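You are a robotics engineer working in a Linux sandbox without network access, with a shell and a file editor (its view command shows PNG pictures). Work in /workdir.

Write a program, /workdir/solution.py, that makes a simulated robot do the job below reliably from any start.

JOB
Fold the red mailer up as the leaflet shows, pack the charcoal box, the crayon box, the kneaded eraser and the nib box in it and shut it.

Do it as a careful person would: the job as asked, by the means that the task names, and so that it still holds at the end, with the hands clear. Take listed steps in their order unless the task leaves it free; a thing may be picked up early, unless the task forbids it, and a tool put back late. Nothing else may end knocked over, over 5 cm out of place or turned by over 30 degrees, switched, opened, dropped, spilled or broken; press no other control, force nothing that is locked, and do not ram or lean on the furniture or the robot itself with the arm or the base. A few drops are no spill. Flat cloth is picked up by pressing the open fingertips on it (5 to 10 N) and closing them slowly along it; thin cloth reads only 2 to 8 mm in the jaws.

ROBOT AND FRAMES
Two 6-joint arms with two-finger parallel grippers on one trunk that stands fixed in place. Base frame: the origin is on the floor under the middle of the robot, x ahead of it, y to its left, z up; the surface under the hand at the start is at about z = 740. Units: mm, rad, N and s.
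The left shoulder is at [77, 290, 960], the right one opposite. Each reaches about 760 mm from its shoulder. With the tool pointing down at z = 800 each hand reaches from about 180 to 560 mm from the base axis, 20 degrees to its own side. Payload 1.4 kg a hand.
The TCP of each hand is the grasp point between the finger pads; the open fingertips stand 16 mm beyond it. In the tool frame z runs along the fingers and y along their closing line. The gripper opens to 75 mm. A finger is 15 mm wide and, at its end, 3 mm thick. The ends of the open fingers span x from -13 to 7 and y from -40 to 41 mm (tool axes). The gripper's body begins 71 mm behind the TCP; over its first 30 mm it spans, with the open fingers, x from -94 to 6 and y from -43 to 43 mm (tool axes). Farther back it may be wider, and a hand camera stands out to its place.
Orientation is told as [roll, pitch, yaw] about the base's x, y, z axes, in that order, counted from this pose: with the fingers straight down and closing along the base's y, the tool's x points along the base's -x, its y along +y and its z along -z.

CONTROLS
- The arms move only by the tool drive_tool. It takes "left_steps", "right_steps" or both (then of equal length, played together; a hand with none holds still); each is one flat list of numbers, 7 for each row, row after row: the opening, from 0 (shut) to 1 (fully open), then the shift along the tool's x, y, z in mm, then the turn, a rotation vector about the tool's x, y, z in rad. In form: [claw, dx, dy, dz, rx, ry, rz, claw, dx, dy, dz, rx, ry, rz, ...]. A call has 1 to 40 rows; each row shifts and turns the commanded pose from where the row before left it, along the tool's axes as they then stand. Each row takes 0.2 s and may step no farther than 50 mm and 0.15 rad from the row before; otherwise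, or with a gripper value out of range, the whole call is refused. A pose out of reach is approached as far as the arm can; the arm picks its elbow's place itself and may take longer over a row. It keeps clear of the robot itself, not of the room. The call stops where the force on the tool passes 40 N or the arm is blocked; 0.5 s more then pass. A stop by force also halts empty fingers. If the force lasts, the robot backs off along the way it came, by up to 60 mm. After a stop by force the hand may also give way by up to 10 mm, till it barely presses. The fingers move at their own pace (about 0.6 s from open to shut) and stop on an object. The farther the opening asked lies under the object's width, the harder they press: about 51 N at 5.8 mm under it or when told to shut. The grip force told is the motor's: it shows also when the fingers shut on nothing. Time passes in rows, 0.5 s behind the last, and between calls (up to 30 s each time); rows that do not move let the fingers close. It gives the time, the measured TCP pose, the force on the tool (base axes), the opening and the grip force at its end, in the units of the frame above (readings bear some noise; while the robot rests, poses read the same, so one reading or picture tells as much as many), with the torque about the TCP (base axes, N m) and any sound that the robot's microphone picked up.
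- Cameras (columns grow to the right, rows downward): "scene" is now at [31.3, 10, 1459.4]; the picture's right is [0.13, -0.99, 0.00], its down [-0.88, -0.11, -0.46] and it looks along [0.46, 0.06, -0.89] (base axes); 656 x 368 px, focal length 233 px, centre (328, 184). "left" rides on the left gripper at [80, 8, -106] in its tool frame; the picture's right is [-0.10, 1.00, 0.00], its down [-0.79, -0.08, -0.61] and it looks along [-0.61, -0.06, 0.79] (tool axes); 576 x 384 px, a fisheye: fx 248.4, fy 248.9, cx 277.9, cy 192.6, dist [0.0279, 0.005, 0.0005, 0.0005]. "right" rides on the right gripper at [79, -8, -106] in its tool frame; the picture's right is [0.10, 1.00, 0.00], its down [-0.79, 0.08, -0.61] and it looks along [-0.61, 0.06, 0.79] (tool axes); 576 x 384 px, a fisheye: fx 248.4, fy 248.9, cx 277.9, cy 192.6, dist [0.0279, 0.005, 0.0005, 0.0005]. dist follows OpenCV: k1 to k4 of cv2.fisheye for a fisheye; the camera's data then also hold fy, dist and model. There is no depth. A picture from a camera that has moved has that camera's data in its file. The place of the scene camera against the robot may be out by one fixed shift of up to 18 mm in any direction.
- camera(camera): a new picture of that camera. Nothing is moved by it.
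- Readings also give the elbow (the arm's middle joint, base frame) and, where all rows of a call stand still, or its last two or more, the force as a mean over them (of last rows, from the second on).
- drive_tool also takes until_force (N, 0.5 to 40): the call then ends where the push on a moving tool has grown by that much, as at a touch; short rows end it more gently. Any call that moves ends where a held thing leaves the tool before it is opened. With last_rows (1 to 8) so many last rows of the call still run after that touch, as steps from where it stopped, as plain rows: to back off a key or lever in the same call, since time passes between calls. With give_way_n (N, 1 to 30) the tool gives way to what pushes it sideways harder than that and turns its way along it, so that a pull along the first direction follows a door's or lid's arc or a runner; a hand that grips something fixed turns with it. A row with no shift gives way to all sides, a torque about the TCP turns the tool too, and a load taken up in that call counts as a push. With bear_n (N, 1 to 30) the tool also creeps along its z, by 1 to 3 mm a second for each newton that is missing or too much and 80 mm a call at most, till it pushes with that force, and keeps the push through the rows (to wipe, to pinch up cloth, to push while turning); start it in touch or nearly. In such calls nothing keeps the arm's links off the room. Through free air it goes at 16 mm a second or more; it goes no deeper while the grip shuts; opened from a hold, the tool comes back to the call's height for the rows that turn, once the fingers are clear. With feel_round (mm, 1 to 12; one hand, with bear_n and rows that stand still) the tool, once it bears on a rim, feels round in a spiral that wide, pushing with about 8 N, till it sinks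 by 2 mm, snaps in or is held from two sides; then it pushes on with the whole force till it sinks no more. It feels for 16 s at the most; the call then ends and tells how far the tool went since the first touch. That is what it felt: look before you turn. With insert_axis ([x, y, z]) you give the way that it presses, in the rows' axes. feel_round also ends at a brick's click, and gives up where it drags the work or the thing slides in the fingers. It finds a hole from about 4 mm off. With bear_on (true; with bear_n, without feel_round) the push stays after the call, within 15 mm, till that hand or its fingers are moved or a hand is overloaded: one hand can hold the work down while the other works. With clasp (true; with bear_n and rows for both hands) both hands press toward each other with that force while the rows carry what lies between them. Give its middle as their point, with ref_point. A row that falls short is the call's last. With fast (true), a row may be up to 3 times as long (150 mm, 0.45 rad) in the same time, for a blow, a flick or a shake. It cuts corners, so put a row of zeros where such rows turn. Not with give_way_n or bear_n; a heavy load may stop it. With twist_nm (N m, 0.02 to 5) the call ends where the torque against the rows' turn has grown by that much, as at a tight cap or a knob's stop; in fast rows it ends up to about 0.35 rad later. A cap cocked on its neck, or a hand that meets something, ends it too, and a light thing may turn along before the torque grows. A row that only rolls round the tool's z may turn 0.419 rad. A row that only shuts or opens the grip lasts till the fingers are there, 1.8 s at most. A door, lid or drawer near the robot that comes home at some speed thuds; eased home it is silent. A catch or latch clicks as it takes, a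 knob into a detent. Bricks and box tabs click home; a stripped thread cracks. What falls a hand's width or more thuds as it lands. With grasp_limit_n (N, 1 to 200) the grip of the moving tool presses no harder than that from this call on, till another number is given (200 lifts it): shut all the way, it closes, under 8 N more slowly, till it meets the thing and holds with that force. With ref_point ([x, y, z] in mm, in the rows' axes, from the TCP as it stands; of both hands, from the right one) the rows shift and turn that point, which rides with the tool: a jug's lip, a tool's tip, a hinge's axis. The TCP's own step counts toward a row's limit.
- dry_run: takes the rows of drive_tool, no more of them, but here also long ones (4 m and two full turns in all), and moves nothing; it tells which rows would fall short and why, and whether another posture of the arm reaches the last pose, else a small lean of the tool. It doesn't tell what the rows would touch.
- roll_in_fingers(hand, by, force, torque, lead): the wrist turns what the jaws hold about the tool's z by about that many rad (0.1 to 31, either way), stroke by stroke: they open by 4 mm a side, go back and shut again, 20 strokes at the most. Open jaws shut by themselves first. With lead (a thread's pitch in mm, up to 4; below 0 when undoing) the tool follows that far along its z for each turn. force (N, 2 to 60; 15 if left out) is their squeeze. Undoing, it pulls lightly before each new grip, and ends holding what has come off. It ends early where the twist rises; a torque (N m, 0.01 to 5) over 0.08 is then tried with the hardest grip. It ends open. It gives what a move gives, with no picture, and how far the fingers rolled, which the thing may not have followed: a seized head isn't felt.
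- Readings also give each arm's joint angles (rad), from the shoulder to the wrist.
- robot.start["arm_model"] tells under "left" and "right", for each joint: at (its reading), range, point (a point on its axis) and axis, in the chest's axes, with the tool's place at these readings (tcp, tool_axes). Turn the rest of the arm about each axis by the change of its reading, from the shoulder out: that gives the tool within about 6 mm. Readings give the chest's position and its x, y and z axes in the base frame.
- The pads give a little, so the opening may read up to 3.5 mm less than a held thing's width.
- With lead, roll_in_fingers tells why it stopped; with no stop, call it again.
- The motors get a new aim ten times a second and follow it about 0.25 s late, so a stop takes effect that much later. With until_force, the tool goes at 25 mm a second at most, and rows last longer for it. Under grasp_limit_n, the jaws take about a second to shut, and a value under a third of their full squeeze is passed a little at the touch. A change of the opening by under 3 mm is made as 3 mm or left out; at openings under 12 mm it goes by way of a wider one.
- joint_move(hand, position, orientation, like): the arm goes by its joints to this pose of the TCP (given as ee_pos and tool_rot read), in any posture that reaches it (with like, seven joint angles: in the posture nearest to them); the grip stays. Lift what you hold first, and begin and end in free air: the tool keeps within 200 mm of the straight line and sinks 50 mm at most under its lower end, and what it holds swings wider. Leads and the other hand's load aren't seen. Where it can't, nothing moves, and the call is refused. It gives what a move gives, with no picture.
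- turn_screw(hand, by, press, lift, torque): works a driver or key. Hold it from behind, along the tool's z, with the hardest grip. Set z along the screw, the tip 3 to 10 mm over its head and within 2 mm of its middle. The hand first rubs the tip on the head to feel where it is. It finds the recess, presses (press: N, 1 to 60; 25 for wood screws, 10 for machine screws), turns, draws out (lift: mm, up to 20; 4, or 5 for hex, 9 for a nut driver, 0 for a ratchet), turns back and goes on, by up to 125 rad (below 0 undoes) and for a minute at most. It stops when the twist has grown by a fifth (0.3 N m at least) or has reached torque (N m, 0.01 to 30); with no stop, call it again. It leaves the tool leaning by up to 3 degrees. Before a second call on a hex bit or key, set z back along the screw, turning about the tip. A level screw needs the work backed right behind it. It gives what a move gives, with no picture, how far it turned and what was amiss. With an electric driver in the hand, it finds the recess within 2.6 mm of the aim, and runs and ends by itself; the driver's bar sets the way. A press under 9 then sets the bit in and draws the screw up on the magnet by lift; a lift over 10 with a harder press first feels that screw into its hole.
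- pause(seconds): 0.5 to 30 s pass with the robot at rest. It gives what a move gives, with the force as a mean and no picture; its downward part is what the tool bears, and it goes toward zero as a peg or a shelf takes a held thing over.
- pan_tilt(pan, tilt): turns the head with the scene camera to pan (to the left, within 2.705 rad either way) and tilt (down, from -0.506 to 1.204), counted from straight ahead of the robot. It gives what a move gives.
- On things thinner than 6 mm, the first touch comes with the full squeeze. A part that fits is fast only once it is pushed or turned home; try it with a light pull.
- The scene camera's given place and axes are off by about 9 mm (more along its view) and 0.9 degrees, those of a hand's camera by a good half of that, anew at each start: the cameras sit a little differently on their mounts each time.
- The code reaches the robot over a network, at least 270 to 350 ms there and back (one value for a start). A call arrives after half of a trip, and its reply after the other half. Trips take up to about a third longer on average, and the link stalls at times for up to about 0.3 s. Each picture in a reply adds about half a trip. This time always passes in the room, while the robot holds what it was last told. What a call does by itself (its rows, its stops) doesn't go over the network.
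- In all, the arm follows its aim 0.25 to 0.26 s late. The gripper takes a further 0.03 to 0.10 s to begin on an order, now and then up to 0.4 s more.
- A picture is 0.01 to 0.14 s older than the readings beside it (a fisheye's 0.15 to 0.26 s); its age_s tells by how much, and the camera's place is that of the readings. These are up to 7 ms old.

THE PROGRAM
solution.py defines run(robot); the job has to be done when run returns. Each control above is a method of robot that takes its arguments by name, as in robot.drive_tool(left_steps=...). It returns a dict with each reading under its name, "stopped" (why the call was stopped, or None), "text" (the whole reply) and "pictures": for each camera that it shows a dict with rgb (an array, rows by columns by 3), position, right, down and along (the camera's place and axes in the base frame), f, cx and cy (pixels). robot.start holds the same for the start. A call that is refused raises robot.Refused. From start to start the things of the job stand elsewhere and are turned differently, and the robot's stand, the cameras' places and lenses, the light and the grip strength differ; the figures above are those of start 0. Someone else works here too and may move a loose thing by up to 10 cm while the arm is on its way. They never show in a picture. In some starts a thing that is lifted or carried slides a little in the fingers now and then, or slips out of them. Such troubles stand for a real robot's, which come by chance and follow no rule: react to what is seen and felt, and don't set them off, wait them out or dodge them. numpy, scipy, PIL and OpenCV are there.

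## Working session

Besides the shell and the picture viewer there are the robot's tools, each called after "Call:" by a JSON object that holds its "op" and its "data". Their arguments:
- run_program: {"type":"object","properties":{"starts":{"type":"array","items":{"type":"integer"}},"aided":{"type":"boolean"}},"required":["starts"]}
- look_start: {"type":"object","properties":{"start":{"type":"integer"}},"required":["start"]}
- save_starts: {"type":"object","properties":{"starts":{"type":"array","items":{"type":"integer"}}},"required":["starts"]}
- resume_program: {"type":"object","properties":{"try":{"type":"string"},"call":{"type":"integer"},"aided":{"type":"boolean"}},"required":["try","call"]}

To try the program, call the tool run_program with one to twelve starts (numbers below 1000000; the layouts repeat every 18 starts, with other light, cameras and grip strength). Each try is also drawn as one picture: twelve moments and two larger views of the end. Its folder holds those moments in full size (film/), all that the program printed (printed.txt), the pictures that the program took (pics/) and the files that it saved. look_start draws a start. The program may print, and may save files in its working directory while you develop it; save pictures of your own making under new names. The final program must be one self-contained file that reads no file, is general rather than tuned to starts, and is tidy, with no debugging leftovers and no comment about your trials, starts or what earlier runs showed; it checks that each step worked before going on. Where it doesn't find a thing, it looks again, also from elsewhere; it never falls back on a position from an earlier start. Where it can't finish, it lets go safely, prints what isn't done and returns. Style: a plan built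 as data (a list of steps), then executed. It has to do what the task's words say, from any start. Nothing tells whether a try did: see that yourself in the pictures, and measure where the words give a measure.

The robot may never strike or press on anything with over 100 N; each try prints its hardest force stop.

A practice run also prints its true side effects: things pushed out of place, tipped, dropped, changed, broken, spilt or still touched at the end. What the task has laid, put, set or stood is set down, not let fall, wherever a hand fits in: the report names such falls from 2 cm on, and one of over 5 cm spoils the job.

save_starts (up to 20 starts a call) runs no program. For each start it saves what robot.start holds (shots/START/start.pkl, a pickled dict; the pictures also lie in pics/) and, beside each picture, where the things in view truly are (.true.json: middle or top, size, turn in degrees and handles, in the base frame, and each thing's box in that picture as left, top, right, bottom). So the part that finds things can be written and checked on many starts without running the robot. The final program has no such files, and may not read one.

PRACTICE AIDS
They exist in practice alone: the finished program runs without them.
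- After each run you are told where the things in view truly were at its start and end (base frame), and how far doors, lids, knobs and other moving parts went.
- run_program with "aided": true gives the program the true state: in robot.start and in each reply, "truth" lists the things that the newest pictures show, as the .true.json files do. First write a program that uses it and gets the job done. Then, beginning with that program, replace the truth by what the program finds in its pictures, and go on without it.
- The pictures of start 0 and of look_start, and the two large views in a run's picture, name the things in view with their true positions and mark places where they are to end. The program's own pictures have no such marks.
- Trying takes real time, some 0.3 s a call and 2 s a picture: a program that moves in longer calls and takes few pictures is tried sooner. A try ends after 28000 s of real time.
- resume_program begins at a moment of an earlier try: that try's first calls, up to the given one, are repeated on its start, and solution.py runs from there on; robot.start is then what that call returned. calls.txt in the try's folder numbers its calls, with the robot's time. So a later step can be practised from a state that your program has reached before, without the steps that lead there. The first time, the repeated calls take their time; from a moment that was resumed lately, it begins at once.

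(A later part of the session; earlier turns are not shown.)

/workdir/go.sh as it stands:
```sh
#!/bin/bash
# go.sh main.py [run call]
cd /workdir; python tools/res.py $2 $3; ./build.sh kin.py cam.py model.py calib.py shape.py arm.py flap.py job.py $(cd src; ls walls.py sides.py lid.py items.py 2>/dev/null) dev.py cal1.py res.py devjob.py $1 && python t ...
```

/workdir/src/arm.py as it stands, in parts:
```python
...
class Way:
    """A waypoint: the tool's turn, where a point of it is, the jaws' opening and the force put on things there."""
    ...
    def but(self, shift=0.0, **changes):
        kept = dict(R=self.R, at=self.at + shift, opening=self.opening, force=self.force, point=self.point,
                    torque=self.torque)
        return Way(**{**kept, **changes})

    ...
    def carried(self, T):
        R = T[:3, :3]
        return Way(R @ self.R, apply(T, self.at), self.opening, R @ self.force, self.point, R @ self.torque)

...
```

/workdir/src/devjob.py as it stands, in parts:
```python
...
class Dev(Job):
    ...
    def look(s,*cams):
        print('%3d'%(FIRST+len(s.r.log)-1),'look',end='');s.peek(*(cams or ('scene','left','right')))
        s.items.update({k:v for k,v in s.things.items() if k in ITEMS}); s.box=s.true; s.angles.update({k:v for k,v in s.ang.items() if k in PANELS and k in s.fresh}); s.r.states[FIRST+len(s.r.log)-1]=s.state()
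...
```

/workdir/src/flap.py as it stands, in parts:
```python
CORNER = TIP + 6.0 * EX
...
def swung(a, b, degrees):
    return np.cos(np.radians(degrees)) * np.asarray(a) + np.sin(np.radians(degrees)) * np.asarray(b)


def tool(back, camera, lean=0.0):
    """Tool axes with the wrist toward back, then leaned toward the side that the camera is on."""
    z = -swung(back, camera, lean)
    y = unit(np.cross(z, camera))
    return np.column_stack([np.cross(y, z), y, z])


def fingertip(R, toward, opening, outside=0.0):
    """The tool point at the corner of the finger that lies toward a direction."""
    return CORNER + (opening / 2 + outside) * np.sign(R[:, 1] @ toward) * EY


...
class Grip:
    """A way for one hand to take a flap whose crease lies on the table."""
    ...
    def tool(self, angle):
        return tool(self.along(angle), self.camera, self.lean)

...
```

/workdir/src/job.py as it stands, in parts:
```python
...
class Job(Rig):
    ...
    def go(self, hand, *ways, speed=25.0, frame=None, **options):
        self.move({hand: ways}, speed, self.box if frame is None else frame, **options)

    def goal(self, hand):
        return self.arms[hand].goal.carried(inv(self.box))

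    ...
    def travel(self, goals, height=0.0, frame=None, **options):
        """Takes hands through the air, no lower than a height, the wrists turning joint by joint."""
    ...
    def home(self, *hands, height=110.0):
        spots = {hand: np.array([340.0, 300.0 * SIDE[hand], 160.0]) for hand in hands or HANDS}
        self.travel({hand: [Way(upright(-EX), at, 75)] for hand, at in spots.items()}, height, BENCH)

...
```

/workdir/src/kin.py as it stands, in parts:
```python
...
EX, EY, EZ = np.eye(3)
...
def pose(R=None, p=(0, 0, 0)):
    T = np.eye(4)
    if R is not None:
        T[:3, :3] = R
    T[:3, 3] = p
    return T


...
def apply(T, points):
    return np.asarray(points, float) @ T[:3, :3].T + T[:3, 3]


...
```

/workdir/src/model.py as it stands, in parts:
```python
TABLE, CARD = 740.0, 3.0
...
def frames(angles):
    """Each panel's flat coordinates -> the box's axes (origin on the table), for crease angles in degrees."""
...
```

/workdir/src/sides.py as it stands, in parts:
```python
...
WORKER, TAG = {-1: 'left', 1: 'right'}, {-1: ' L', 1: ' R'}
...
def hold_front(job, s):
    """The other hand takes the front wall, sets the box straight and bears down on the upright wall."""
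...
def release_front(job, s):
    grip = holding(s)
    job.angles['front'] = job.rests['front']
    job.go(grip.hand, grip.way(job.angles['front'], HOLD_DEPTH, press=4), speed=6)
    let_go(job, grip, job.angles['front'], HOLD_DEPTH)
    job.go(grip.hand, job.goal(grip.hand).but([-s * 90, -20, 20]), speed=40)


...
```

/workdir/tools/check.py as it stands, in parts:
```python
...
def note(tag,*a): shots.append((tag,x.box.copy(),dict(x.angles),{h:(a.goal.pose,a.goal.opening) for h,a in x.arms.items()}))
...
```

```bash
cd /workdir/src; cat walls.py items.py
```

```text
DRAG_SPOTS = [np.array([s * x, y, CARD]) for s in (-1, 1)
              for x, y in ((116, -74), (116, 76), (126, 0), (183, 0), (106, 160), (45, 226), (60, -80))]
DRAG_PRESS, TABLE_GRIP = 8.0, 0.55


def best_drag(job, path):
    """Two spots on small panels, one for each hand, by which the blank can be slid farthest along a path."""
    options = []
    for a, b, lean in product(DRAG_SPOTS, DRAG_SPOTS, (10, 32)):
        if np.linalg.norm(a - b) < 220:
            continue
        ways = {hand: Way(tool(EZ, unit(np.cross(EZ, a - b)), lean), at, 0, point=CORNER)
                for hand, at in zip(HANDS, (a, b))}
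        count, least = -1, 0.4
        for box in [job.box] + path:
            room = min(ease(hand, box @ way.pose) for hand, way in ways.items())
            if room < 0.15 or apply(box, [a, b])[:, 0].min() < job.near or (box[:3, :3] @ unit(a - b))[1] < 0.5:
                break
            count, least = count + 1, min(least, room)
        if count > 0:
            options.append((count + least + np.linalg.norm(a - b) / 400 - lean / 300, (ways, path[:count])))
    return easiest(options)


def drag(job, goal):
    """Slides the flat blank toward a goal under the fingertips of both hands."""
    ways, path = best_drag(job, slide(job.box, goal))
    job.travel({hand: [way.but(50 * EZ), way.but(10 * EZ)] for hand, way in ways.items()}, 60)
    paths = {}
    for hand, way in ways.items():
        stops = [way.but(force=-DRAG_PRESS * EZ).carried(box) for box in [job.box] + path]
        pulls = [TABLE_GRIP * DRAG_PRESS * (b.at - a.at) / max(5.0, np.linalg.norm(b.at - a.at))
                 for a, b in zip(stops, stops[1:])]
        paths[hand] = ([stops[0].free(z * EZ) for z in (6, 2, -2)] + [stops[0]]
                       + [stop.but(force=stop.force + pull) for stop, pull in zip(stops, pulls[:1] + pulls)]
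                       + [stops[-1], stops[-1].free(), stops[-1].free(8 * EZ), stops[-1].free(60 * EZ)])
    job.move(paths, 14)
    job.box = path[-1]


def pry(job, grip):
    """Tips a flat flap up by its edge while the other finger bears on the card beyond its crease."""
    hand, wide, shut = grip.hand, grip.length + 22, grip.length - 2
    anchor = fingertip(grip.tool(90), -grip.out, grip.length + 11)

    def way(angle, opening, press=0.0, torque=0.0, push=0.0):
        return Way(grip.tool(angle), grip.hinge - 11 * grip.out + EZ, opening, -press * EZ - push * grip.out, anchor,
                   torque * grip.axis)
    job.travel({hand: [way(86.5, wide).but(50 * EZ), way(86.5, wide).but(10 * EZ)]}, 50)
    job.go(hand, way(86.5, wide).but(-3 * EZ), way(86.5, wide, 22, -300), speed=3)
    job.go(hand, *[way(86.5, shut, 22, -300, 3.5)] * 2, grasp_limit_n=16)
    job.go(hand, *[way(angle, shut, 22, min(160, 12 * (angle - 90)), 3.5)
                   for angle in (*range(88, 112, 2), 120, 127)], speed=3)
    job.note('pry', hand)
    job.bent(grip.name, 42)
    last = job.goal(hand).but(opening=70)
    job.go(hand, last, last.free(), last.free(10 * EZ), last.free(60 * EZ, R=grip.tool(100)), speed=10,
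           grasp_limit_n=200)


def take(job, grip):
    """Slips one finger under a flap that stands a little off the table and pinches it."""
    hand, R = grip.hand, grip.tool(42)
    edge = grip.hinge + grip.length * grip.along(job.angles[grip.name])
    depth = (edge[2] - 4.5) / grip.along(42)[2] + 2

    def way(shift, opening):
        return Way(R, edge - (depth - 2) * grip.along(42) + shift, opening, point=fingertip(R, grip.out, opening))
    job.travel({hand: [way(22 * grip.out + 50 * EZ, 22), way(22 * grip.out + 8 * EZ, 22)]}, 50)
    job.go(hand, way(22 * grip.out, 22), way(-3 * grip.out, 22), *[way(-3 * grip.out + EZ, 9)] * 3,
           *[way(3 * EZ, 0)] * 3, *[grip.way(42, depth)] * 2, speed=4)
    return depth


def pinched(job, hand):
    return 1.0 < job.arms[hand].width < 5.0


def let_go(job, grip, angle, depth):
    job.go(grip.hand, grip.way(angle, depth), *[grip.way(angle, depth, 30)] * 2, speed=8)
    job.go(grip.hand, grip.way(angle, -35, 30))


def pinch(job, grip, depth, height=90.0):
    """Takes a flap that stands clear of the table."""
    angle = job.angles[grip.name]
    job.travel({grip.hand: [grip.way(angle, -30, 32), grip.way(angle, -5, 32)]}, height)
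    job.go(grip.hand, grip.way(angle, depth, 32), *[grip.way(angle, depth)] * 3, speed=7)


def front_grip(job):
    return easiest((min(0.4, g.ease_to_take(job.box), g.ease(job.box, (45, 90, 130), 22)) - g.lean / 300, g)
                   for g in grips('front', ['right']))


def pry_front(job):
    pry(job, front_grip(job))


def pry_tuck(job):
    pry(job, easiest((min(0.4, g.ease_to_take(job.box)) - g.lean / 300 - abs(g.hinge[0]) / 1000, g)
                     for g in grips('tuck', ['left'])))


def lid_point(angle, radius, x=0.0):
    """A point on the outer face of the back wall and lid while they stand in one plane."""
    return np.array([x, 51.6, CARD / 2]) + radius * swung(EY, EZ, angle) - CARD / 2 * swung(EY, EZ, angle + 90)


def raise_back(job):
    nearer = -np.sign(job.box[0, 0]) * EX

    def way(angle, radius, slope, share=1.0):
        R = tool(swung(EY, EZ, slope), nearer, 15)
        return Way(R, lid_point(angle, radius), 0, share * 210 / radius * swung(EY, EZ, angle + 90),
                   fingertip(R, -EY, 0, 2.5))
    job.hold_down('right', tool(swung(-EY, EZ, 43), nearer, 15), (0, -33), 20)
    under = way(0, 215, 45, 0).but(5 * EZ)
    job.travel({'left': [under.but(50 * EZ), under.but(8 * EZ)]}, 50)
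    job.go('left', under, under.but(-30 * EY), way(8, 170, 45), speed=5)
    job.go('left', way(25, 160, 42), way(45, 150, 42), way(65, 125, 45), way(85, 90, 50), way(102, 65, 50),
           way(80, 55, 45, 0.3), way(45, 55, 42, 0), way(70, 45, 42, 0), speed=14)
    job.go('left', way(90, 45, 46, 0.7), way(110, 45, 52), way(128, 45, 56), way(145, 44, 60, 2),
           way(164, 42, 64, 2.8), speed=6)
    job.robot.pause(seconds=12)
    job.note('164', 'left')
    job.bent('back', 146)
    job.go('left', way(145, 44, 60, 0.7), way(125, 44, 54, 0.3), way(100, 44, 50, 0), way(70, 45, 45, 0),
           way(35, 90, 45, 0), speed=10)
    job.let_up('right', 80 * swung(-EY, EZ, 50))


def raise_front(job):
    grip = front_grip(job)
    depth = take(job, grip)
    if pinched(job, grip.hand):
        job.go(grip.hand, *[grip.way(angle, depth, press=2, torque=200) for angle in (60, 80, 97)], speed=6)
        job.robot.pause(seconds=4)
        job.note('97', grip.hand, grip.hand, 'scene')
        job.go(grip.hand, grip.way(76, depth), speed=6)
        job.bent('front', 100)
    let_go(job, grip, 52, depth)
ITEMS = {'charcoal box': (82.0, 32.0), 'kneaded eraser': (42.0, 32.0), 'nib box': (52.0, 26.0),
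         'crayon box': (70.0, 30.0)}
ITEM_HEIGHT, ITEM_SQUEEZE, PACK_LEAN = 16.0, 6.0, 38.0
PADS = np.array([2.0, 0.0, 11.0])


def footprint(name, margin=0.0):
    x, y = np.array(ITEMS[name]) / 2 + margin
    return block((-x, 0, x), (-y, 0, y), [0])


def gap_to(name, place, points):
    """How far the nearest of some points is from an item."""
    half = np.r_[ITEMS[name], ITEM_HEIGHT] / 2
    return np.linalg.norm(np.maximum(np.abs(apply(inv(place), points) - half * EZ) - half, 0), axis=-1).min()


def grasps(job, name, place, leans, stretch=False):
    """Ways to hold an item, in its own axes, as (merit, hand, way); with stretch, also awkward ones."""
    length, width = ITEMS[name]
    sides = [(s * EX, width, length) for s in (-1, 1)] + [(s * EY, length, width) for s in (-1, 1) if stretch]
    for hand, (camera, span, depth), lean, near in product(HANDS, sides, leans, (0, 1) if stretch else (0,)):
        way = Way(tool(EZ, camera, lean), 9.5 * EZ + near * (depth / 2 - 7) * camera, min(75.0, span + 22), point=PADS)
        tips = apply(place @ way.pose, TIP + block((-8, 8), (-way.opening / 2 - 3, way.opening / 2 + 3), [0]))
        if span < 72 and all(gap_to(other, at, tips) > 3 for other, at in job.items.items() if other != name):
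            room = min(ease(hand, place @ way.but(z * EZ).pose) for z in (0, 35))
            yield min(room, 0.1 if span > 60 or near or lean > 48 else 0.4 if span > width else 0.5), hand, way


def packable(job, name, place):
    return max((room for room, _, _ in grasps(job, name, place, [PACK_LEAN])), default=-1.0)


def in_the_way(job, name, place, margin):
    """Whether an item there lies where the blank will sweep or the hands will work."""
    corners = apply(place, footprint(name, margin))
    middles = np.array([apply(box, MIDDLE) for box in slide(job.box, job.sideways())])
    return (np.linalg.norm(corners[:, None] - middles, axis=2).min() < 228
            or ((corners[:, 0] < middles[-1, 0] + 45) & (np.abs(corners[:, 1] + 35) < 305)).any())


def parking_spot(job, name, hand, way):
    options, start = [], job.items[name][:3, 3]
    for x, y in product(np.arange(job.near + 30, job.far - 60, 20), np.arange(-400, job.leftmost + 1, 20)):
        for yaw in np.radians([0, -30 * np.sign(y)]) if y * SIDE[hand] > 200 else ():
            spot = on_table(x, y, yaw + np.pi * (way.R[0, 0] > 0.5))
            if in_the_way(job, name, spot, 10) or any(gap_to(other, at, apply(spot, footprint(name))) < 35
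                                                      for other, at in job.items.items() if other != name):
                continue
            room = min(ease(hand, spot @ way.pose), packable(job, name, spot), 0.35)
            options.append((room - np.linalg.norm(spot[:3, 3] - start) / 3000, spot))
    return easiest(options)


def pick(job, name, hand, way, lift):
    """Takes an item off the table, after a look at it from just above; tells whether it is held."""
    for _ in range(3):
        was = job.items[name]
        job.travel({hand: [way.but(45 * EZ, opening=75)]}, job.clear_height(), was)
        job.find(name, hand)
        if np.abs(apply(was, footprint(name)) - apply(job.items[name], footprint(name))).max() < 15:
            break
    place = job.items[name]
    job.go(hand, way.but(22 * EZ), way, way, speed=10, frame=place)
    job.go(hand, *[way.but(opening=0)] * 6, frame=place, grasp_limit_n=ITEM_SQUEEZE)
    job.go(hand, way.but(lift * EZ, opening=0), speed=15, frame=place)
    return holds(job, hand)


def holds(job, hand):
    return job.arms[hand].width > 18


def set_down(job, hand, way, place, spare, away):
    job.go(hand, way.but(6 * EZ, opening=0), way.but(-EZ, opening=0), way.but(-EZ, opening=0), speed=6, frame=place)
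    opened = way.but(opening=job.arms[hand].width + spare)
    job.go(hand, opened, opened, opened.but(0.25 * away), opened.but(away), speed=15, frame=place, grasp_limit_n=200)


def park(job, name):
    hand, way = easiest([(merit * (1 - abs(way.R[2, 0] + 0.5) / 10), (hand, way))
                         for merit, hand, way in grasps(job, name, job.items[name], (0, 20, 35, 45, 51), True)], 0.0)
    spot = parking_spot(job, name, hand, way)
    if pick(job, name, hand, way, 22):
        job.travel({hand: [way.but(22 * EZ, opening=0)]}, 0, spot)
        job.items[name] = spot
    set_down(job, hand, way, job.items[name], 22, 50 * EZ)
```

```bash
cd /workdir/src; cat dev.py devjob.py m5.py m6.py m4.py; cat ../tools/check.py ../tools/res.py
```

```text
import pickle as _pk


class Logged:
    def __init__(self, robot):
        self.r = robot; self.start = robot.start; self.Refused = robot.Refused
        self.log = [('start', {}, self._slim(robot.start))]; self.notes = []; self.states = {}

    def _slim(self, r):
        r = dict(r)
        r['pictures'] = {c: {k: v for k, v in p.items() if k != 'rgb'} for c, p in r.get('pictures', {}).items()}
        return r

    def __getattr__(self, name):
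        def f(**kw):
            try:
                r = getattr(self.r, name)(**kw)
            except self.Refused as e:
                self.log.append((name, kw, {'refused': str(e), 'pictures': {}}))
                raise
            self.log.append((name, kw, self._slim(r)))
            return r
        return f

    def note(self, *a):
        self.notes.append((len(self.log) - 1,) + a)

    def dump(self):
        _pk.dump((self.log, self.notes), open('log.pkl', 'wb')); _pk.dump(self.states, open('states.pkl', 'wb'))


_out = open('out.txt', 'w')


def print(*a, end='\n'):
    _out.write(' '.join(str(x) for x in a) + end); _out.flush()
np.set_printoptions(suppress=True, linewidth=200)
SHORT={'front wall':'front','back wall':'back','lid':'lid','lid tuck flap':'tuck','tuck flap':'tuck'}
for _t,_n in (('L','left'),('R','right')):
    SHORT.update({_n+' '+k:v+' '+_t for k,v in {'front ear':'front ear','back ear':'back ear','outer wall':'outer','wall top':'top','inner wall':'inner','lid wing':'wing'}.items()})
class Dev(Job):
    def __init__(s,robot):
        Job.__init__(s,robot); s.r=robot
        for h in HANDS: s.arms[h].flaws=np.array(CAL[h]); s.arms[h].rest(s.arms[h].width if s.arms[h].width>15 else 0)
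        s.off=on_table(*PLACE)@inv(on_table(377,3,np.radians(-87))); s.true=s.box=on_table(*PLACE); s.ang={}; s.things={}
        s.far,s.near,s.leftmost=725,307,350
        s.items={n:s.off@on_table(x,y,np.radians(a)) for n,(x,y,a) in zip(ITEMS,((542,316,-117),(378,283,107),(585,-254,97),(357,-305,-44)))}
        robot.job=s
        if RESUME:
            st=_pk.loads(RESUME)
            for h,d in st.pop('arms').items(): d['goal']=Way(*d['goal']);s.arms[h].__dict__.update(d)
            s.__dict__.update(st)
    def state(s):
        st={k:v for k,v in s.__dict__.items() if k in('box','angles','rests','items','far','near','leftmost','ang','carrying','true','packed','head','holder')}
        st['arms']={h:dict(a.__dict__,goal=(a.goal.R,a.goal.at,a.goal.opening,a.goal.force,a.goal.point,a.goal.torque)) for h,a in s.arms.items()}
        return _pk.dumps(st)
    def find(s,name,h):
        if hasattr(s,'mock'): return
        print('%3d'%(FIRST+len(s.r.log)-1),'find',name,end='');s.peek(h);print((place_of(inv(s.items[name])@s.things[name])*[1,1,57.3]).round(0));s.items[name]=s.things[name]
    def move(s,*a,**k):
        n=len(s.heard)
        try: Job.move(s,*a,**k)
        finally:
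            ex=[l for l in s.heard[n:].split('\n') if l and not l.startswith(('left_','right_','left joints','right joints','chest','head','time'))]
            if ex: print('TEXT',ex)
            if not hasattr(s,'mock'): s.r.states[FIRST+len(s.r.log)-1]=s.state()
    def peek(s,*cams):
        old=dict(s.ang);s.fresh=set()
        for c in cams:
            for t in s.r.camera(camera=c)['truth']:
                if t['name']=='red mailer':
                    s.true=s.off@on_table(*t['centre'][:2],np.radians(t['yaw'])); s.m=t
                elif 'now' in t: n=SHORT.get(t['name'][11:],t['name'][11:]);s.ang[n]=t['now'];s.fresh.add(n)
                elif 'centre' in t and 'yaw' in t: s.things[t['name']]=s.off@on_table(*t['centre'][:2],np.radians(t['yaw']))
        print('  | box',(place_of(inv(s.box)@s.true)*[1,1,57.3]).round(0),'z',s.m['centre'][2]-741,'tilt',s.m['tilt'],{k:v for k,v in s.ang.items() if abs(v-old.get(k,0))>1.6})
    def note(s,tag,h,*cams):
        a=s.arms[h];g=s.goal(h)
        print('%3d'%(FIRST+len(s.r.log)-1),tag,h[0],s.where(h,g.point).round(1),'goal',g.at.round(1),'F',(s.box[:3,:3].T@a.felt(g.point)).round(1),'w',a.width,end='')
        s.peek(*(cams or [h]))
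    def look(s,*cams):
        print('%3d'%(FIRST+len(s.r.log)-1),'look',end='');s.peek(*(cams or ('scene','left','right')))
        s.items.update({k:v for k,v in s.things.items() if k in ITEMS}); s.box=s.true; s.angles.update({k:v for k,v in s.ang.items() if k in PANELS and k in s.fresh}); s.r.states[FIRST+len(s.r.log)-1]=s.state()
def run(robot):
    robot=Logged(robot)
    try: main(Dev(robot))
    except Exception:
        import traceback;print(traceback.format_exc()[-700:])
    finally: robot.dump()
def main(job):
    job.go('right',job.goal('right').but([60,-15,8]));fold_wing(job,1);job.home('right');job.look()
    release_front(job,1);job.home('left');job.look()
    hold_front(job,-1);job.look('right','scene')
    fold_wing(job,-1);job.look()
    fold_tuck(job,-1);job.home('left');job.look()
    release_front(job,-1);job.home('right');job.look()
def main(job):
    s=-1;hand='left';R=pointing(s,58,20)
    def way(angle, share=1.0):
        T, t = frames({'back':90, 'lid': 0, 'tuck': angle})['tuck'], np.interp(angle, (70, 95), (0, 1))
        F=np.interp(angle,(25,60,90),(9,6,5))*swung(-EZ,EY,np.interp(angle,(14,90,160),(0,8,45)))
        return Way(R, apply(T, (s * (45 - 6 * t), 249.4 - 10 * t, -CARD / 2)), 0, share*F, CORNER - 12 * (1 - t) * EZ)
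    job.go(hand,way(14,0).but(10*EZ),way(14,0),speed=6);job.note('t0',hand)
    for a in (22,33,45,60,75,90,105,120,135,150,165):
        job.go(hand,way(a),speed=8);job.note('t%d'%a,hand)
    job.robot.pause(seconds=5)
    job.go(hand, way(130, 0.5), way(100, 0.1), way(95, 0).but(25 * EZ));job.look()
def main(job):
    job.go('right',job.goal('right').but(40*EZ,opening=75),grasp_limit_n=200);job.look()
    for name in ITEMS:
        if in_the_way(job,name,job.items[name],0) or packable(job,name,job.items[name])<.2: park(job,name);job.find(name,'scene');print(place_of(job.items[name]))
    for i in range(2):
        drag(job,job.sideways());job.look('scene')
        if len(slide(job.box,job.sideways()))<2: break
    job.home('left')
    for i in range(3): raise_front(job,'right');job.look('scene','right')
    for i in range(3): raise_back(job,'left','right');job.look('scene','left')
import sys;sys.path.insert(0,'/workdir/tools')
from view import *
import traceback
os.chdir('/tmp');g={};exec(compile(open('/workdir/solution.py').read(),'/workdir/solution.py','exec'),g);g['print']=lambda *a,**k:None
m=Mock(g,1);x=g['Dev'](m);rows={h:[] for h in x.arms};x.mock=True
orig=g['Arm'].row;total=[0];shots=[]
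def row(a,w):
    r=orig(a,w);rows[a.hand].append((w.pose,w.opening,min(a.solve(w)[1],g['joints'](a.hand,a.command)[1]),a.command));return r
g['Arm'].row=row
def drive(**kw):
    n=max(map(len,rows.values()));best=(99,-1,-1);st=(99,-1,-1);low=(999,-1);room=9;far=0;total[0]+=n*.2+.9
    S={k:v for k,v in slabs(g,x.box,x.angles).items() if x.angles['back']<=70 or k not in('lid','tuck','wing L','wing R')};names=list(S);card=((99,0,0),'');lid=((99,0,0),'')
    U={k:v for k,v in slabs(g,x.box,{**x.angles,'back':90,'tuck':max(15,x.angles['tuck'])}).items() if k in('lid','tuck','wing L','wing R')} if x.angles['back']>70 else {}
    for k in list(range(0,n,3))+[n-1]:
        P={};C={}
        for h,a in x.arms.items():
            T,o,r,c=rows[h][k] if rows[h] else (a.goal.pose,a.goal.opening,9,a.command);C[h]=g['arm_parts'](h,c,o);P[h]=g['arm_parts'](h,T,o);room=min(room,r)
            if rows[h]:
                st=min(st,closest(P[h][:-1],[STAND],99),closest(C[h][:-1],[STAND],99));low=min([low]+[(p[:,2].min()-740,i) for i,p in enumerate(P[h]) if i not in(0,5,1,6)])
                Q=np.vstack(P[h]);far=max(far,(Q[:,0]-.15*(Q[:,2]-740)).max())
        card=min([card]+[(closest([p for i,p in enumerate(P[h]) if i not in(0,1,5,6)],list(S.values()),99),h+' row %d/%d'%(k,n)) for h in rows])
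        if U: lid=min([lid]+[(closest(P[h],list(U.values()),99),h+' row %d/%d'%(k,n)) for h in rows])
        best=min(best,closest(P['left'],P['right'],99),closest(C['left'],C['right'],99))
    m.n+=1
    if card[0][0]<(5 if card[0][1] in(0,3) else 14): print(m.n,'card',card[1],'%.0f'%card[0][0],[n for i,n in enumerate(NAMES) if i not in(0,1,5,6)][card[0][1]],names[card[0][2]],[s.name for s in traceback.extract_stack() if 'solution' in s.filename][1])
    if lid[0][0]<22: print(m.n,'LID',lid[1],'%.0f'%lid[0][0],NAMES[lid[0][1]],list(U)[lid[0][2]],[s.name for s in traceback.extract_stack() if 'solution' in s.filename][1])
    if best[0]<20 or st[0]<20 or low[0]<8 or room<.08 or far>x.far-10:
        f=[s for s in traceback.extract_stack() if 'solution' in s.filename and s.name not in('move','go','travel','main')]
        print(m.n,'/'.join(s.name+':%d'%s.lineno for s in f),[h for h in rows if rows[h]],'arms %.0f %s %s'%(best[0],NAMES[best[1]],NAMES[best[2]]),'stand %.0f %s'%(st[0],NAMES[st[1]]),'low %.0f %s'%(low[0],NAMES[low[1]]),'room %.2f'%room,'far %d'%(far-x.far))
    r={'text':'left_','stopped':None}
    for h,a in x.arms.items():
        T=g['forward'](h,a.aim);rows[h].clear()
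        r.update({h+'_ee_pos':T[:3,3],h+'_tool_rot':g['Rot'].from_matrix(T[:3,:3]@g['DOWN']).as_euler('xyz'),h+'_grip_width':max(2,a.goal.opening),h+'_force':[0,0,0],h+'_grasp_force':0})
    m.log.append((0,0,r));return r
m.drive_tool=drive;m.pause=lambda **k:None
def note(tag,*a): shots.append((tag,x.box.copy(),dict(x.angles),{h:(a.goal.pose,a.goal.opening) for h,a in x.arms.items()}))
x.look=lambda *a:None;x.note=note
x.far=float(os.environ.get('FAR',x.far))
try: g['main'](x);print('ok',m.n,'calls %.0f s'%total[0])
except g['Trouble'] as e: print('call',m.n+1,e,{h:a.aim.round(2) for h,a in x.arms.items()},[s.name+':%d'%s.lineno for s in traceback.extract_tb(e.__traceback__)][1:-3])
pickle.dump(shots,open('/tmp/shots.pkl','wb'))
import sys,pickle;sys.path.insert(0,'/workdir/tools')
from mont import rd
import os
st=None;n=0
if len(sys.argv)>2:
    n=int(sys.argv[2]);f=rd(sys.argv[1])+'/states.pkl'
    if os.path.exists(f): S=pickle.load(open(f,'rb'));st=S[max(k for k in S if k<=n)]
open('/workdir/src/res.py','w').write('RESUME=%r\nFIRST=%d\n'%(st,n))
```

```bash
cd /workdir; ls runs | tail -5; ls runs/061_start1 runs/061_start1/pics | head -40; cat runs/061_start1/out.txt; cat runs/060_start1/out.txt; cat runs/059_start1/out.txt; cat tools/mont.py
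```

```text
057_start1
058_start1
059_start1
060_start1
061_start1
runs/061_start1:
calls.txt
film
film.png
log.pkl
out.txt
pics
printed.txt
solution.py
states.pkl

runs/061_start1/pics:
288_left.json
288_left.png
290_left.json
290_left.png
292_left.json
292_left.png
294_left.json
294_left.png
296_left.json
296_left.png
298_left.json
298_left.png
300_left.json
300_left.png
302_left.json
302_left.png
304_left.json
304_left.png
306_left.json
306_left.png
308_left.json
308_left.png
310_left.json
310_left.png
314_scene.json
314_scene.png
315_left.json
315_left.png
232 t0 l [-44.3  41.2 197.6] goal [-45.   42.  198.3] F [-0.  -0.2 -0.2] w 0.0  | box [ 0.  0. -0.] z 0.0 tilt 0 {}
234 t22 l [-42.2  27.2 185.9] goal [-45.   35.9 196.5] F [-0.9 -0.5 -8.2] w 0.0  | box [ 0.  0. -0.] z 0.0 tilt 0 {'tuck': 59.3, 'lid': 4.3}
236 t33 l [-50.8   9.6 159.5] goal [-45.   28.  192.8] F [-0.   1.3 -5.8] w 0.0  | box [ 0.  0. -0.] z 0.0 tilt 0 {'tuck': 45.2, 'lid': 15.9}
238 t45 l [-50.4   6.8 158. ] goal [-45.   20.4 187. ] F [-1.6 -1.  -4. ] w 0.0  | box [ 0.  0. -0.] z 0.0 tilt 0 {}
240 t60 l [-50.3   4.8 156.3] goal [-45.   12.9 177.8] F [-1.6 -1.8 -2.5] w 0.0  | box [ 0.  0. -0.] z 0.0 tilt 0 {}
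242 t75 l [-49.1   6.5 155.2] goal [-43.8   9.9 166.4] F [ 0.1  0.2 -4.7] w 0.0  | box [ 0.  0. -0.] z 0.0 tilt 0 {'tuck': 48.0}
244 t90 l [-44.8  14.9 152.8] goal [-40.2  14.  155.2] F [ 1.1  1.4 -5.5] w 0.0  | box [ 0.  0. -0.] z 0.0 tilt 0 {'tuck': 49.7}
246 t105 l [-41.3  22.  151.7] goal [-39.   16.8 145.9] F [ 0.4  0.6 -5.5] w 0.0  | box [ 0.  0. -0.] z 0.0 tilt 0 {'tuck': 52.8}
248 t120 l [-39.4  27.8 151. ] goal [-39.   20.  137.2] F [ 1.4  3.1 -6.9] w 0.0  | box [ 0.  0. -0.] z 0.0 tilt 0 {}
250 t135 l [-37.8  37.7 149.8] goal [-39.   25.4 129.6] F [ 0.3  1.7 -5.9] w 0.0  | box [ 0.  0. -0.] z 0.0 tilt 0 {'tuck': 60.5, 'lid': 13.5}
252 t150 l [-37.5  48.5 151.9] goal [-39.   32.5 123.6] F [ 1.   3.1 -6.1] w 0.0  | box [ 0.  0. -0.] z 0.0 tilt 0 {'tuck': 67.6, 'lid': 8.9}
254 t165 l [-38.   59.7 153.3] goal [-39.   40.9 119.7] F [ 1.3  3.7 -6.6] w 0.0  | box [ 0.  0. -0.] z 0.0 tilt 0 {'tuck': 74.5, 'lid': 4.3}
257 look  | box [ 0.  0. -0.] z 1.0 tilt 0 {'tuck': 43.7, 'lid': 8.0}
199 w0 r [120.2  57.5  95.3] goal [119.9  55.6  95.9] F [-0.2 -0.4 -0.3] w 0.0  | box [-1.  1. -0.] z 1.0 tilt 0 {'back': 90.2, 'wing R': 4.5}
201 w15 r [120.8  45.6  95.7] goal [119.8  42.6  95.2] F [-0.7 -0.7 -0.7] w 0.0  | box [-1.  1. -0.] z 1.0 tilt 1 {'wing R': 9.7}
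203 w30 r [120.   38.4  95.9] goal [117.5  30.2  92.3] F [-2.1 -1.6 -2.1] w 0.0  | box [-1.  1. -0.] z 2.0 tilt 1 {'wing R': 14.6}
205 w45 r [118.1  34.4  94.8] goal [113.1  22.3  90.2] F [-3.5 -1.8 -2.8] w 0.0  | box [-1.  1. -0.] z 2.0 tilt 2 {'wing R': 19.9}
207 w60 r [111.9  26.3  92.5] goal [106.9  15.8  88.2] F [-4.2 -1.1 -2.4] w 0.0  | box [-1.  1. -0.] z 2.0 tilt 2 {'wing R': 40.4}
209 w75 r [103.5  20.9  92. ] goal [99.3 14.1 90. ] F [-3.8 -0.6 -1.4] w 0.0  | box [-1.  1. -0.] z 2.0 tilt 2 {'lid': 5.7, 'wing R': 66.1}
211 w90 r [93.1 18.7 92.6] goal [90.9 14.7 92.5] F [-3.3  0.1 -0.9] w 0.0  | box [-1.  1. -0.] z 1.0 tilt 1 {'lid': 1.7, 'wing R': 89.1}
213 w105 r [80.5 18.4 96.9] goal [82.2 17.7 95.1] F [-3.6  2.3 -2.8] w 0.0  | box [-1.  1. -0.] z 0.0 tilt 0 {'wing R': 110.3}
215 w120 r [71.7 22.5 98.9] goal [73.9 21.  95.9] F [-2.1  1.6 -0.9] w 0.0  | box [-1.  1. -0.] z 0.0 tilt 0 {'lid': -1.8, 'wing R': 124.2}
217 w135 r [ 64.   29.5 102.7] goal [66.4 25.4 95.9] F [-2.1  2.5 -1.4] w 0.0  | box [-1.  1. -0.] z 0.0 tilt 0 {'wing R': 138.5}
219 w150 r [58.9 34.8 98.9] goal [60.3 31.6 95.9] F [-1.   1.8 -0.8] w 0.0  | box [-1.  1. -0.] z 0.0 tilt 0 {'wing R': 149.7}
221 w165 r [57.5 42.4 98.2] goal [56.1 39.2 95.9] F [-0.8  2.4 -0.5] w 0.0  | box [-1.  1. -0.] z 0.0 tilt 0 {'wing R': 160.9}
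200 wing r [ 83.5  72.1 108.9] goal [58.  52.6 99.4] F [-3.5 -0.4 -0.5] w 0.0  | box [-5.  5.  3.] z 1.0 tilt 0 {'wing R': 86.8}
204 look  | box [-4.  3.  2.] z 1.0 tilt 0 {'lid': 1.5, 'back': 90.7}
212 look  | box [-0. -1. -0.] z 0.0 tilt 0 {'wing R': 49.3}
219 look  | box [ 1. -2.  1.] z 1.0 tilt 0 {}
224 wing l [-86.   65.5 106.3] goal [-58.   46.4  99.3] F [ 4.4  1.  -1.4] w 0.0  | box [ 4.  4. -3.] z 1.0 tilt 0 {'wing L': 87.0}
227 look  | box [ 3.  3. -2.] z 1.0 tilt 0 {'wing L': 49.5}
232 tuck l [-43.6  35.1 190.8] goal [-45.   32.  182.4] F [-0.1 -0.2 -6.8] w 0.0  | box [ 0.  0. -0.] z 0.0 tilt 0 {'tuck': 34.7}
235 tuck l [-37.1  66.7 152.9] goal [-37.   49.3 124.7] F [ 0.5  3.3 -4.9] w 0.0  | box [ 0.  0. -0.] z 0.0 tilt 0 {'tuck': 78.5, 'lid': -0.8}
239 look  | box [ 0.  0. -0.] z 1.0 tilt 0 {'tuck': 44.5, 'lid': 1.4, 'back': 90.7}
247 look  | box [ 0. -1. -0.] z 0.0 tilt 0 {}
import sys,cv2,glob,numpy as np,os
# mont.py run cols scale idx...
def rd(n):
    a=str(n).split('/')
    if a[0]=='last': a[0]=sorted(os.listdir('/workdir/runs'))[-1][:3]
    return sorted(glob.glob(f'/workdir/runs/{int(a[0]):03d}_'+('start'+a[1] if len(a)>1 else '*')))[0]
def mont(ims,cols,out='/workdir/pics/t.png',sc=1.0):
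    H=max(i.shape[0] for i in ims);W=max(i.shape[1] for i in ims)
    ims=[cv2.copyMakeBorder(i,0,H-i.shape[0],0,W-i.shape[1],cv2.BORDER_CONSTANT) for i in ims]
    while len(ims)%cols: ims.append(np.zeros_like(ims[0]))
    m=np.vstack([np.hstack(ims[i:i+cols]) for i in range(0,len(ims),cols)])
    cv2.imwrite(out,cv2.resize(m,None,fx=sc,fy=sc,interpolation=cv2.INTER_CUBIC if sc>1 else cv2.INTER_AREA))
if __name__=='__main__':
    d=rd(sys.argv[1]);cols=int(sys.argv[2]);sc=float(sys.argv[3])
    fs=sorted(glob.glob(d+'/pics/*.png'),key=lambda f:int(os.path.basename(f).split('_')[0]))
    fs=[f for f in fs if not os.path.basename(f).startswith('000')]
    if len(sys.argv)>4:
        a=sys.argv[4]
        if len(sys.argv)>5: fs=[f for f in fs if any(c in os.path.basename(f) for c in sys.argv[5].split(','))]
        fs=eval('fs['+a+']') if ':' in a else [f for f in fs if int(os.path.basename(f).split('_')[0]) in eval('['+a+']')]
    ims=[]
    for f in fs:
        im=cv2.imread(f)
        if 'scene' not in f: im=im[::-1,::-1].copy()
        else: im=cv2.resize(im[110:258,217:439],(576,384),interpolation=cv2.INTER_CUBIC)
        cv2.putText(im,os.path.basename(f)[:-4],(4,18),0,0.6,(0,255,255),2);ims.append(im)
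    mont(ims,cols,sc=sc); print(len(fs))
```

```bash
cd /workdir; python tools/mont.py 59 3 0.8 -3:
```

```text
3
```

View /workdir/pics/t.png

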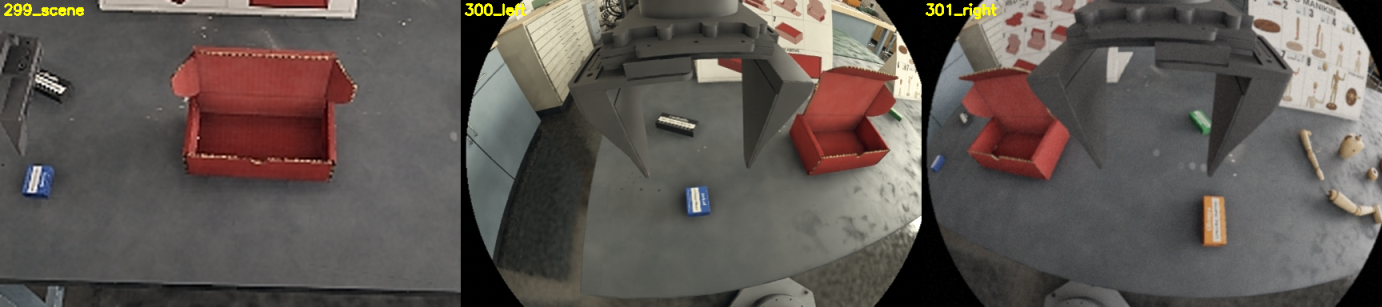

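```bash
cd /workdir; cat src/shape.py; cat tools/view.py tools/env.py tools/shots.py; cat tools/mock.py | head -60
```

```text
def block(xs, ys, zs):
    return np.array([(x, y, z) for x in xs for y in ys for z in zs], float)


def rod(a, b, radius):
    u = unit(np.cross(b - a, [0.3, 0.5, 0.1]))
    v = np.cross(unit(b - a), u)
    return np.array([end + radius * (np.cos(t) * u + np.sin(t) * v)
                     for end in (a, b) for t in np.arange(8) * np.pi / 4])


def hand_parts(hand, width):
    """The hand as the corners of convex parts, in tool axes."""
    cuts = [(16, -6, 7, 2.5), (0, -17, 7.5, 4), (-24, -38, 9, 10), (-36, -55, 9.5, 15), (-47, -94, 10, 20),
            (-64, -94, 10, 24)]
    parts = [np.vstack([block((x0, x1), (s * width / 2, s * (width / 2 + thick)), [z]) for z, x0, x1, thick in pair])
             for s in (-1, 1) for pair in zip(cuts, cuts[1:])]
    y = 8 * SIDE[hand]
    return parts + [block((-94, 10), (-43, 43), (-82, -55)), block((-94, -70), (-18, 18), (-112, -82)),
                    rod(np.array([-44, 0, -82]), np.array([-44, 0, -195]), 31),
                    block((-20, 72), (y - 8, y + 8), (-126, -114)), block((68, 100), (y - 15, y + 15), (-136, -104))]


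def arm_parts(hand, T, width):
    """The hand, wrist and arm as convex parts in the base frame."""
    _, axes, at = chain(hand, joints(hand, T)[0])
    out = SIDE[hand] * axes[4]
    return [apply(T, part) for part in hand_parts(hand, width)] + [
        rod(at[4] + 25 * out, at[4] + 90 * out, 32), rod(at[3] - 36 * axes[3], at[3] + 36 * axes[3], 36),
        rod(at[3], at[4] + 60 * out, 30), rod(at[2], at[3], 45), rod(at[1], at[2], 45)]
from mock import *
def slabs(g,B,angles):
    F=g['frames'](angles)
    return {n:g['apply'](B@F[n],np.vstack([p[3]+[0,0,1.5],p[3]-[0,0,1.5]])) for n,p in g['PANELS'].items()}
def render(parts,az,el,centre,scale=1.2,size=(480,400),label=''):
    """parts: list of (points,bgr). z-buffer, orthographic; az = where the viewer stands (deg, base frame)"""
    a,e=np.radians([az,el]);d=-np.array([np.cos(a)*np.cos(e),np.sin(a)*np.cos(e),np.sin(e)])
    r=np.array([-np.sin(a),np.cos(a),0]);dn=np.cross(d,r);M=np.array([r,dn,d])
    im=np.full((size[1],size[0],3),235,np.uint8);zb=np.full(im.shape[:2],1e9,np.float32);idb=np.zeros(im.shape[:2],np.int32)
    for k,(P,c) in enumerate(parts):
        Q=(P-centre)@M.T*scale+[size[0]/2,size[1]/2,0];h=ConvexHull(Q)
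        for s,eq in zip(h.simplices,h.equations):
            if eq[2]>-1e-3: continue
            t=Q[s];x0,y0=np.clip(np.floor(t[:,:2].min(0)),0,size).astype(int);x1,y1=np.clip(np.ceil(t[:,:2].max(0))+1,0,size).astype(int)
            if x1<=x0 or y1<=y0: continue
            m=np.zeros((y1-y0,x1-x0),np.uint8);cv2.fillConvexPoly(m,((t[:,:2]-[x0,y0])*16).astype(np.int32),1,shift=4)
            z=np.clip(-(eq[0]*np.arange(x0,x1)[None]+eq[1]*np.arange(y0,y1)[:,None]+eq[3])/eq[2],t[:,2].min(),t[:,2].max())
            m=(m>0)&(z<zb[y0:y1,x0:x1]);zb[y0:y1,x0:x1][m]=z[m];idb[y0:y1,x0:x1][m]=k+1
            im[y0:y1,x0:x1][m]=np.array(c)*(0.55+0.45*abs(eq[:3]@[.3,.5,.81]))
    ed=(idb!=np.roll(idb,1,0))|(idb!=np.roll(idb,1,1));im[ed]=im[ed]*0.6
    cv2.putText(im,label,(4,16),0,.5,(0,0,0));return im
def scene(g,B,angles,hands):
    parts=[(p,(70,70,230)) for p in slabs(g,B,angles).values()]
    for h,(T,w) in hands.items(): parts+=[(p,(230,160,90) if h=='left' else (110,200,110)) for p in g['arm_parts'](h,T,w)[:-1]]
    return parts
def views(g,B,angles,hands,label='',which=((180,8),(270,3),(180,89)),**k):
    p=scene(g,B,angles,hands);return [render(p,az,el,B[:3,3]+[0,0,90],label=label,**k) for az,el in which]
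import sys;sys.path.insert(0,'/workdir/tools')
from view import *
import builtins
os.chdir('/tmp');g={};exec(compile(open('/workdir/solution.py').read(),'/workdir/solution.py','exec'),g);g['print']=builtins.print
globals().update({k:v for k,v in g.items() if not k.startswith('__')});job=Dev(Mock(g,1));job.mock=True
np.set_printoptions(precision=2,suppress=True,linewidth=200)
import sys;sys.path.insert(0,'/workdir/tools')
from env import *
S=pickle.load(open('/tmp/shots.pkl','rb'));ims=[]
for i in eval(sys.argv[1]):
    t,B,A,H=S[i];ims+=views(g,B,A,H,str(t),which=eval(sys.argv[2]) if len(sys.argv)>2 else ((180,10),(270,5),(180,89)),size=(420,330),scale=1.0)
mont(ims,3)
from common import *
from scipy.spatial import ConvexHull
from scipy.optimize import nnls
NAMES=['f-0','f-1','f-2','f-3','f-4','f+0','f+1','f+2','f+3','f+4','body','block','cyl','stick','cam','m5','m4','l4','fore','upper']
def cdist(A,B,cut=40):
    g=np.maximum(np.maximum(A.min(0)-B.max(0),B.min(0)-A.max(0)),0)
    if np.linalg.norm(g)>cut: return np.linalg.norm(g)
    c=A.mean(0);M=np.zeros((5,len(A)+len(B)));M[:3]=np.vstack([A-c,c-B]).T;M[3,:len(A)]=1e4;M[4,len(A):]=1e4
    return nnls(M,np.array([0,0,0,1e4,1e4]),maxiter=2000)[1]
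def closest(PA,PB,cut=40):
    best=(cut,-1,-1)
    la=np.array([p.min(0) for p in PA]);ha=np.array([p.max(0) for p in PA]);lb=np.array([p.min(0) for p in PB]);hb=np.array([p.max(0) for p in PB])
    g=np.linalg.norm(np.maximum(np.maximum(la[:,None]-hb[None],lb[None]-ha[:,None]),0),axis=2)
    for k in np.argsort(g.ravel()):
        i,j=divmod(k,len(PB))
        if g[i,j]>=best[0]: break
        d=cdist(PA[i],PB[j],1e9)
        if d<best[0]: best=(d,i,j)
    return best
STAND=np.array([(x,y,z) for x in(-150,150) for y in(-450,450) for z in(850,895)],float)
class Mock:
    Refused=RuntimeError
    def __init__(s,g,start):
        s.g=g;s.start=pickle.load(open(f'/workdir/shots/{start}/start.pkl','rb'));s.x=None;s.n=0;s.log=[0]
```

```bash
cd /workdir; cat > src/lid.py <<'EOF'
def on_lid(job, lid):
    """Flat coordinates of the lid and its flaps -> the box's axes, with the lid at this angle."""
    return frames({**job.angles, 'lid': lid})['lid'] @ pose(None, -CARD / 2 * EZ)


def fold_tuck(job, s):
    """Pinches the tuck flap and tips it forward, then pushes it on round with the upper fingertip alone."""
    hand, depth, gap = WORKER[s], 16.0, 28.0
    grip = Grip(hand, 'tuck', (s * 50, 203.8), 45.6, s, 38)
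    start, lid = max(20.0, job.angles['tuck']), job.angles['lid']

    def pushed(angle, share=1.0):
        R, along, normal = grip.tool(72), grip.along(angle), grip.along(angle + 90)
        return Way(R, grip.hinge + (45.6 - depth) * along - CARD / 2 * normal, gap, share * 7.5 * (normal + 0.2 * along),
                   fingertip(R, EY, gap)).carried(on_lid(job, np.interp(angle, (90, 160), (lid, -10 * share))))
    job.travel({hand: [grip.way(start, d, 50).carried(on_lid(job, lid)) for d in (-30, -5)]}, 150)
    job.go(hand, *[grip.way(start, depth, w).carried(on_lid(job, lid)) for w in (50, 0, 0, 0)], speed=7)
    job.note('pinch', hand)
    job.go(hand, *[grip.way(angle, depth, press=2, torque=200).carried(on_lid(job, lid)) for angle in (35, 55, 75)], speed=6)
    job.note('75', hand)
    for angle in (78, 95, 110, 125, 140, 155, 170):
        job.go(hand, pushed(angle), speed=6)
        job.note('t%d' % angle, hand)
    job.robot.pause(seconds=3)
    job.go(hand, pushed(135, 0.4), pushed(100, 0.1), pushed(70, 0), pushed(70, 0).but([s * 50, -60, 15]), speed=10)
    job.angles.update({'tuck': 92, 'lid': -4})


def fold_wing(job, s):
    hand, name = WORKER[s], 'wing' + TAG[s]

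    def way(angle, share=1.0, radius=32.0):
        lid = job.angles['lid'] + share * np.interp(angle, (0, 30, 70, 100, 150), (0, 6, 6, 0, -3))
        T = frames({**job.angles, 'lid': lid, name: angle})[name]
        azimuth, lag = np.interp(angle, (0, 30, 90, 165), (-5, -5, 25, 68)), np.interp(angle, (60, 90), (12, 0))
        R = tool(swung(swung(s * EX, -EY, azimuth), EZ, np.interp(angle, (0, 165), (32, 22))),
                 swung(s * EX, -EY, azimuth + 90))
        return Way(R, apply(T, (s * (86.9 + radius), 156, -CARD / 2)), 0,
                   share * 85 / radius * swung(T[:3, 2], s * T[:3, 0], lag), CORNER)
    start = way(job.angles[name] - 35, 0)
    job.travel({hand: [start.but([s * 55, -40, 0]), start.but(55 * s * EX), start]}, 95)
    job.go(hand, *[way(angle, min(1, 0.4 + k / 2)) for k, angle in enumerate(np.linspace(job.angles[name] + 8, 168, 10))],
           *[way(168)] * 20, speed=8)
    job.angles[name] = 165
    job.note('wing', hand, hand, 'scene')
    job.angles[name] = 92
    job.go(hand, way(130, 0.5), way(100, 0.1), way(65, 0), way(65, 0).but([s * 40, -20, 0]), speed=10)
EOF
cat > src/m5.py <<'EOF'
def main(job):
    job.go('right',job.goal('right').but([60,-15,8]));job.look('scene','right');fold_tuck(job,1);job.look('scene','right');fold_wing(job,1);job.home('right');job.look()
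    release_front(job,1);job.home('left');job.look()
    hold_front(job,-1);job.look('right','scene')
    fold_wing(job,-1);job.home('left');job.look()
    release_front(job,-1);job.home('right');job.look()
EOF
./go.sh m5.py 58 196; FAR=600 python tools/check.py; python tools/shots.py 0,1,8,9
```

```text
1 LID left row 0/3 18 m5 tuck go
2 LID right row 19/20 18 f+0 tuck fold_tuck
3 LID right row 3/8 0 f+1 tuck fold_tuck
4 LID right row 3/14 0 f-0 tuck fold_tuck
5 LID right row 0/5 8 f-0 tuck fold_tuck
6 LID right row 0/2 15 f-0 tuck fold_tuck
7 LID right row 1/2 13 f-0 lid fold_tuck
8 LID right row 1/2 7 f-0 lid fold_tuck
9 LID right row 1/2 0 f-0 lid fold_tuck
10 LID right row 0/2 0 f-0 lid fold_tuck
11 LID right row 0/2 0 f-0 lid fold_tuck
12 LID right row 0/16 0 f-0 lid fold_tuck
call 13 the right hand cannot reach [ 511. -166.  843.] {'left': array([ 0.49,  0.58,  1.96,  0.29,  0.99, -0.98]), 'right': array([-0.05,  1.23,  0.74,  1.45,  0.57, -0.23])} ['main:1186', 'fold_wing:800', 'travel:655', 'move:1158']
1 LID left row 0/3 18 m5 tuck go
2 LID right row 19/20 18 f+0 tuck fold_tuck
3 LID right row 3/8 0 f+1 tuck fold_tuck
4 LID right row 3/14 0 f-0 tuck fold_tuck
5 LID right row 0/5 8 f-0 tuck fold_tuck
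6 LID right row 0/2 15 f-0 tuck fold_tuck
7 LID right row 1/2 13 f-0 lid fold_tuck
8 LID right row 1/2 7 f-0 lid fold_tuck
9 LID right row 1/2 0 f-0 lid fold_tuck
10 LID right row 0/2 0 f-0 lid fold_tuck
11 LID right row 0/2 0 f-0 lid fold_tuck
12 LID right row 0/16 0 f-0 lid fold_tuck
call 13 the right hand cannot reach [ 511. -166.  843.] {'left': array([ 0.49,  0.58,  1.96,  0.29,  0.99, -0.98]), 'right': array([-0.05,  1.23,  0.74,  1.45,  0.57, -0.23])} ['main:1186', 'fold_wing:800', 'travel:655', 'move:1158']Traceback (most recent call last):
  File "/workdir/tools/shots.py", line 5, in <module>
    t,B,A,H=S[i];ims+=views(g,B,A,H,str(t),which=eval(sys.argv[2]) if len(sys.argv)>2 else ((180,10),(270,5),(180,89)),size=(420,330),scale=1.0)
            ~^^^
IndexError: list index out of range
```

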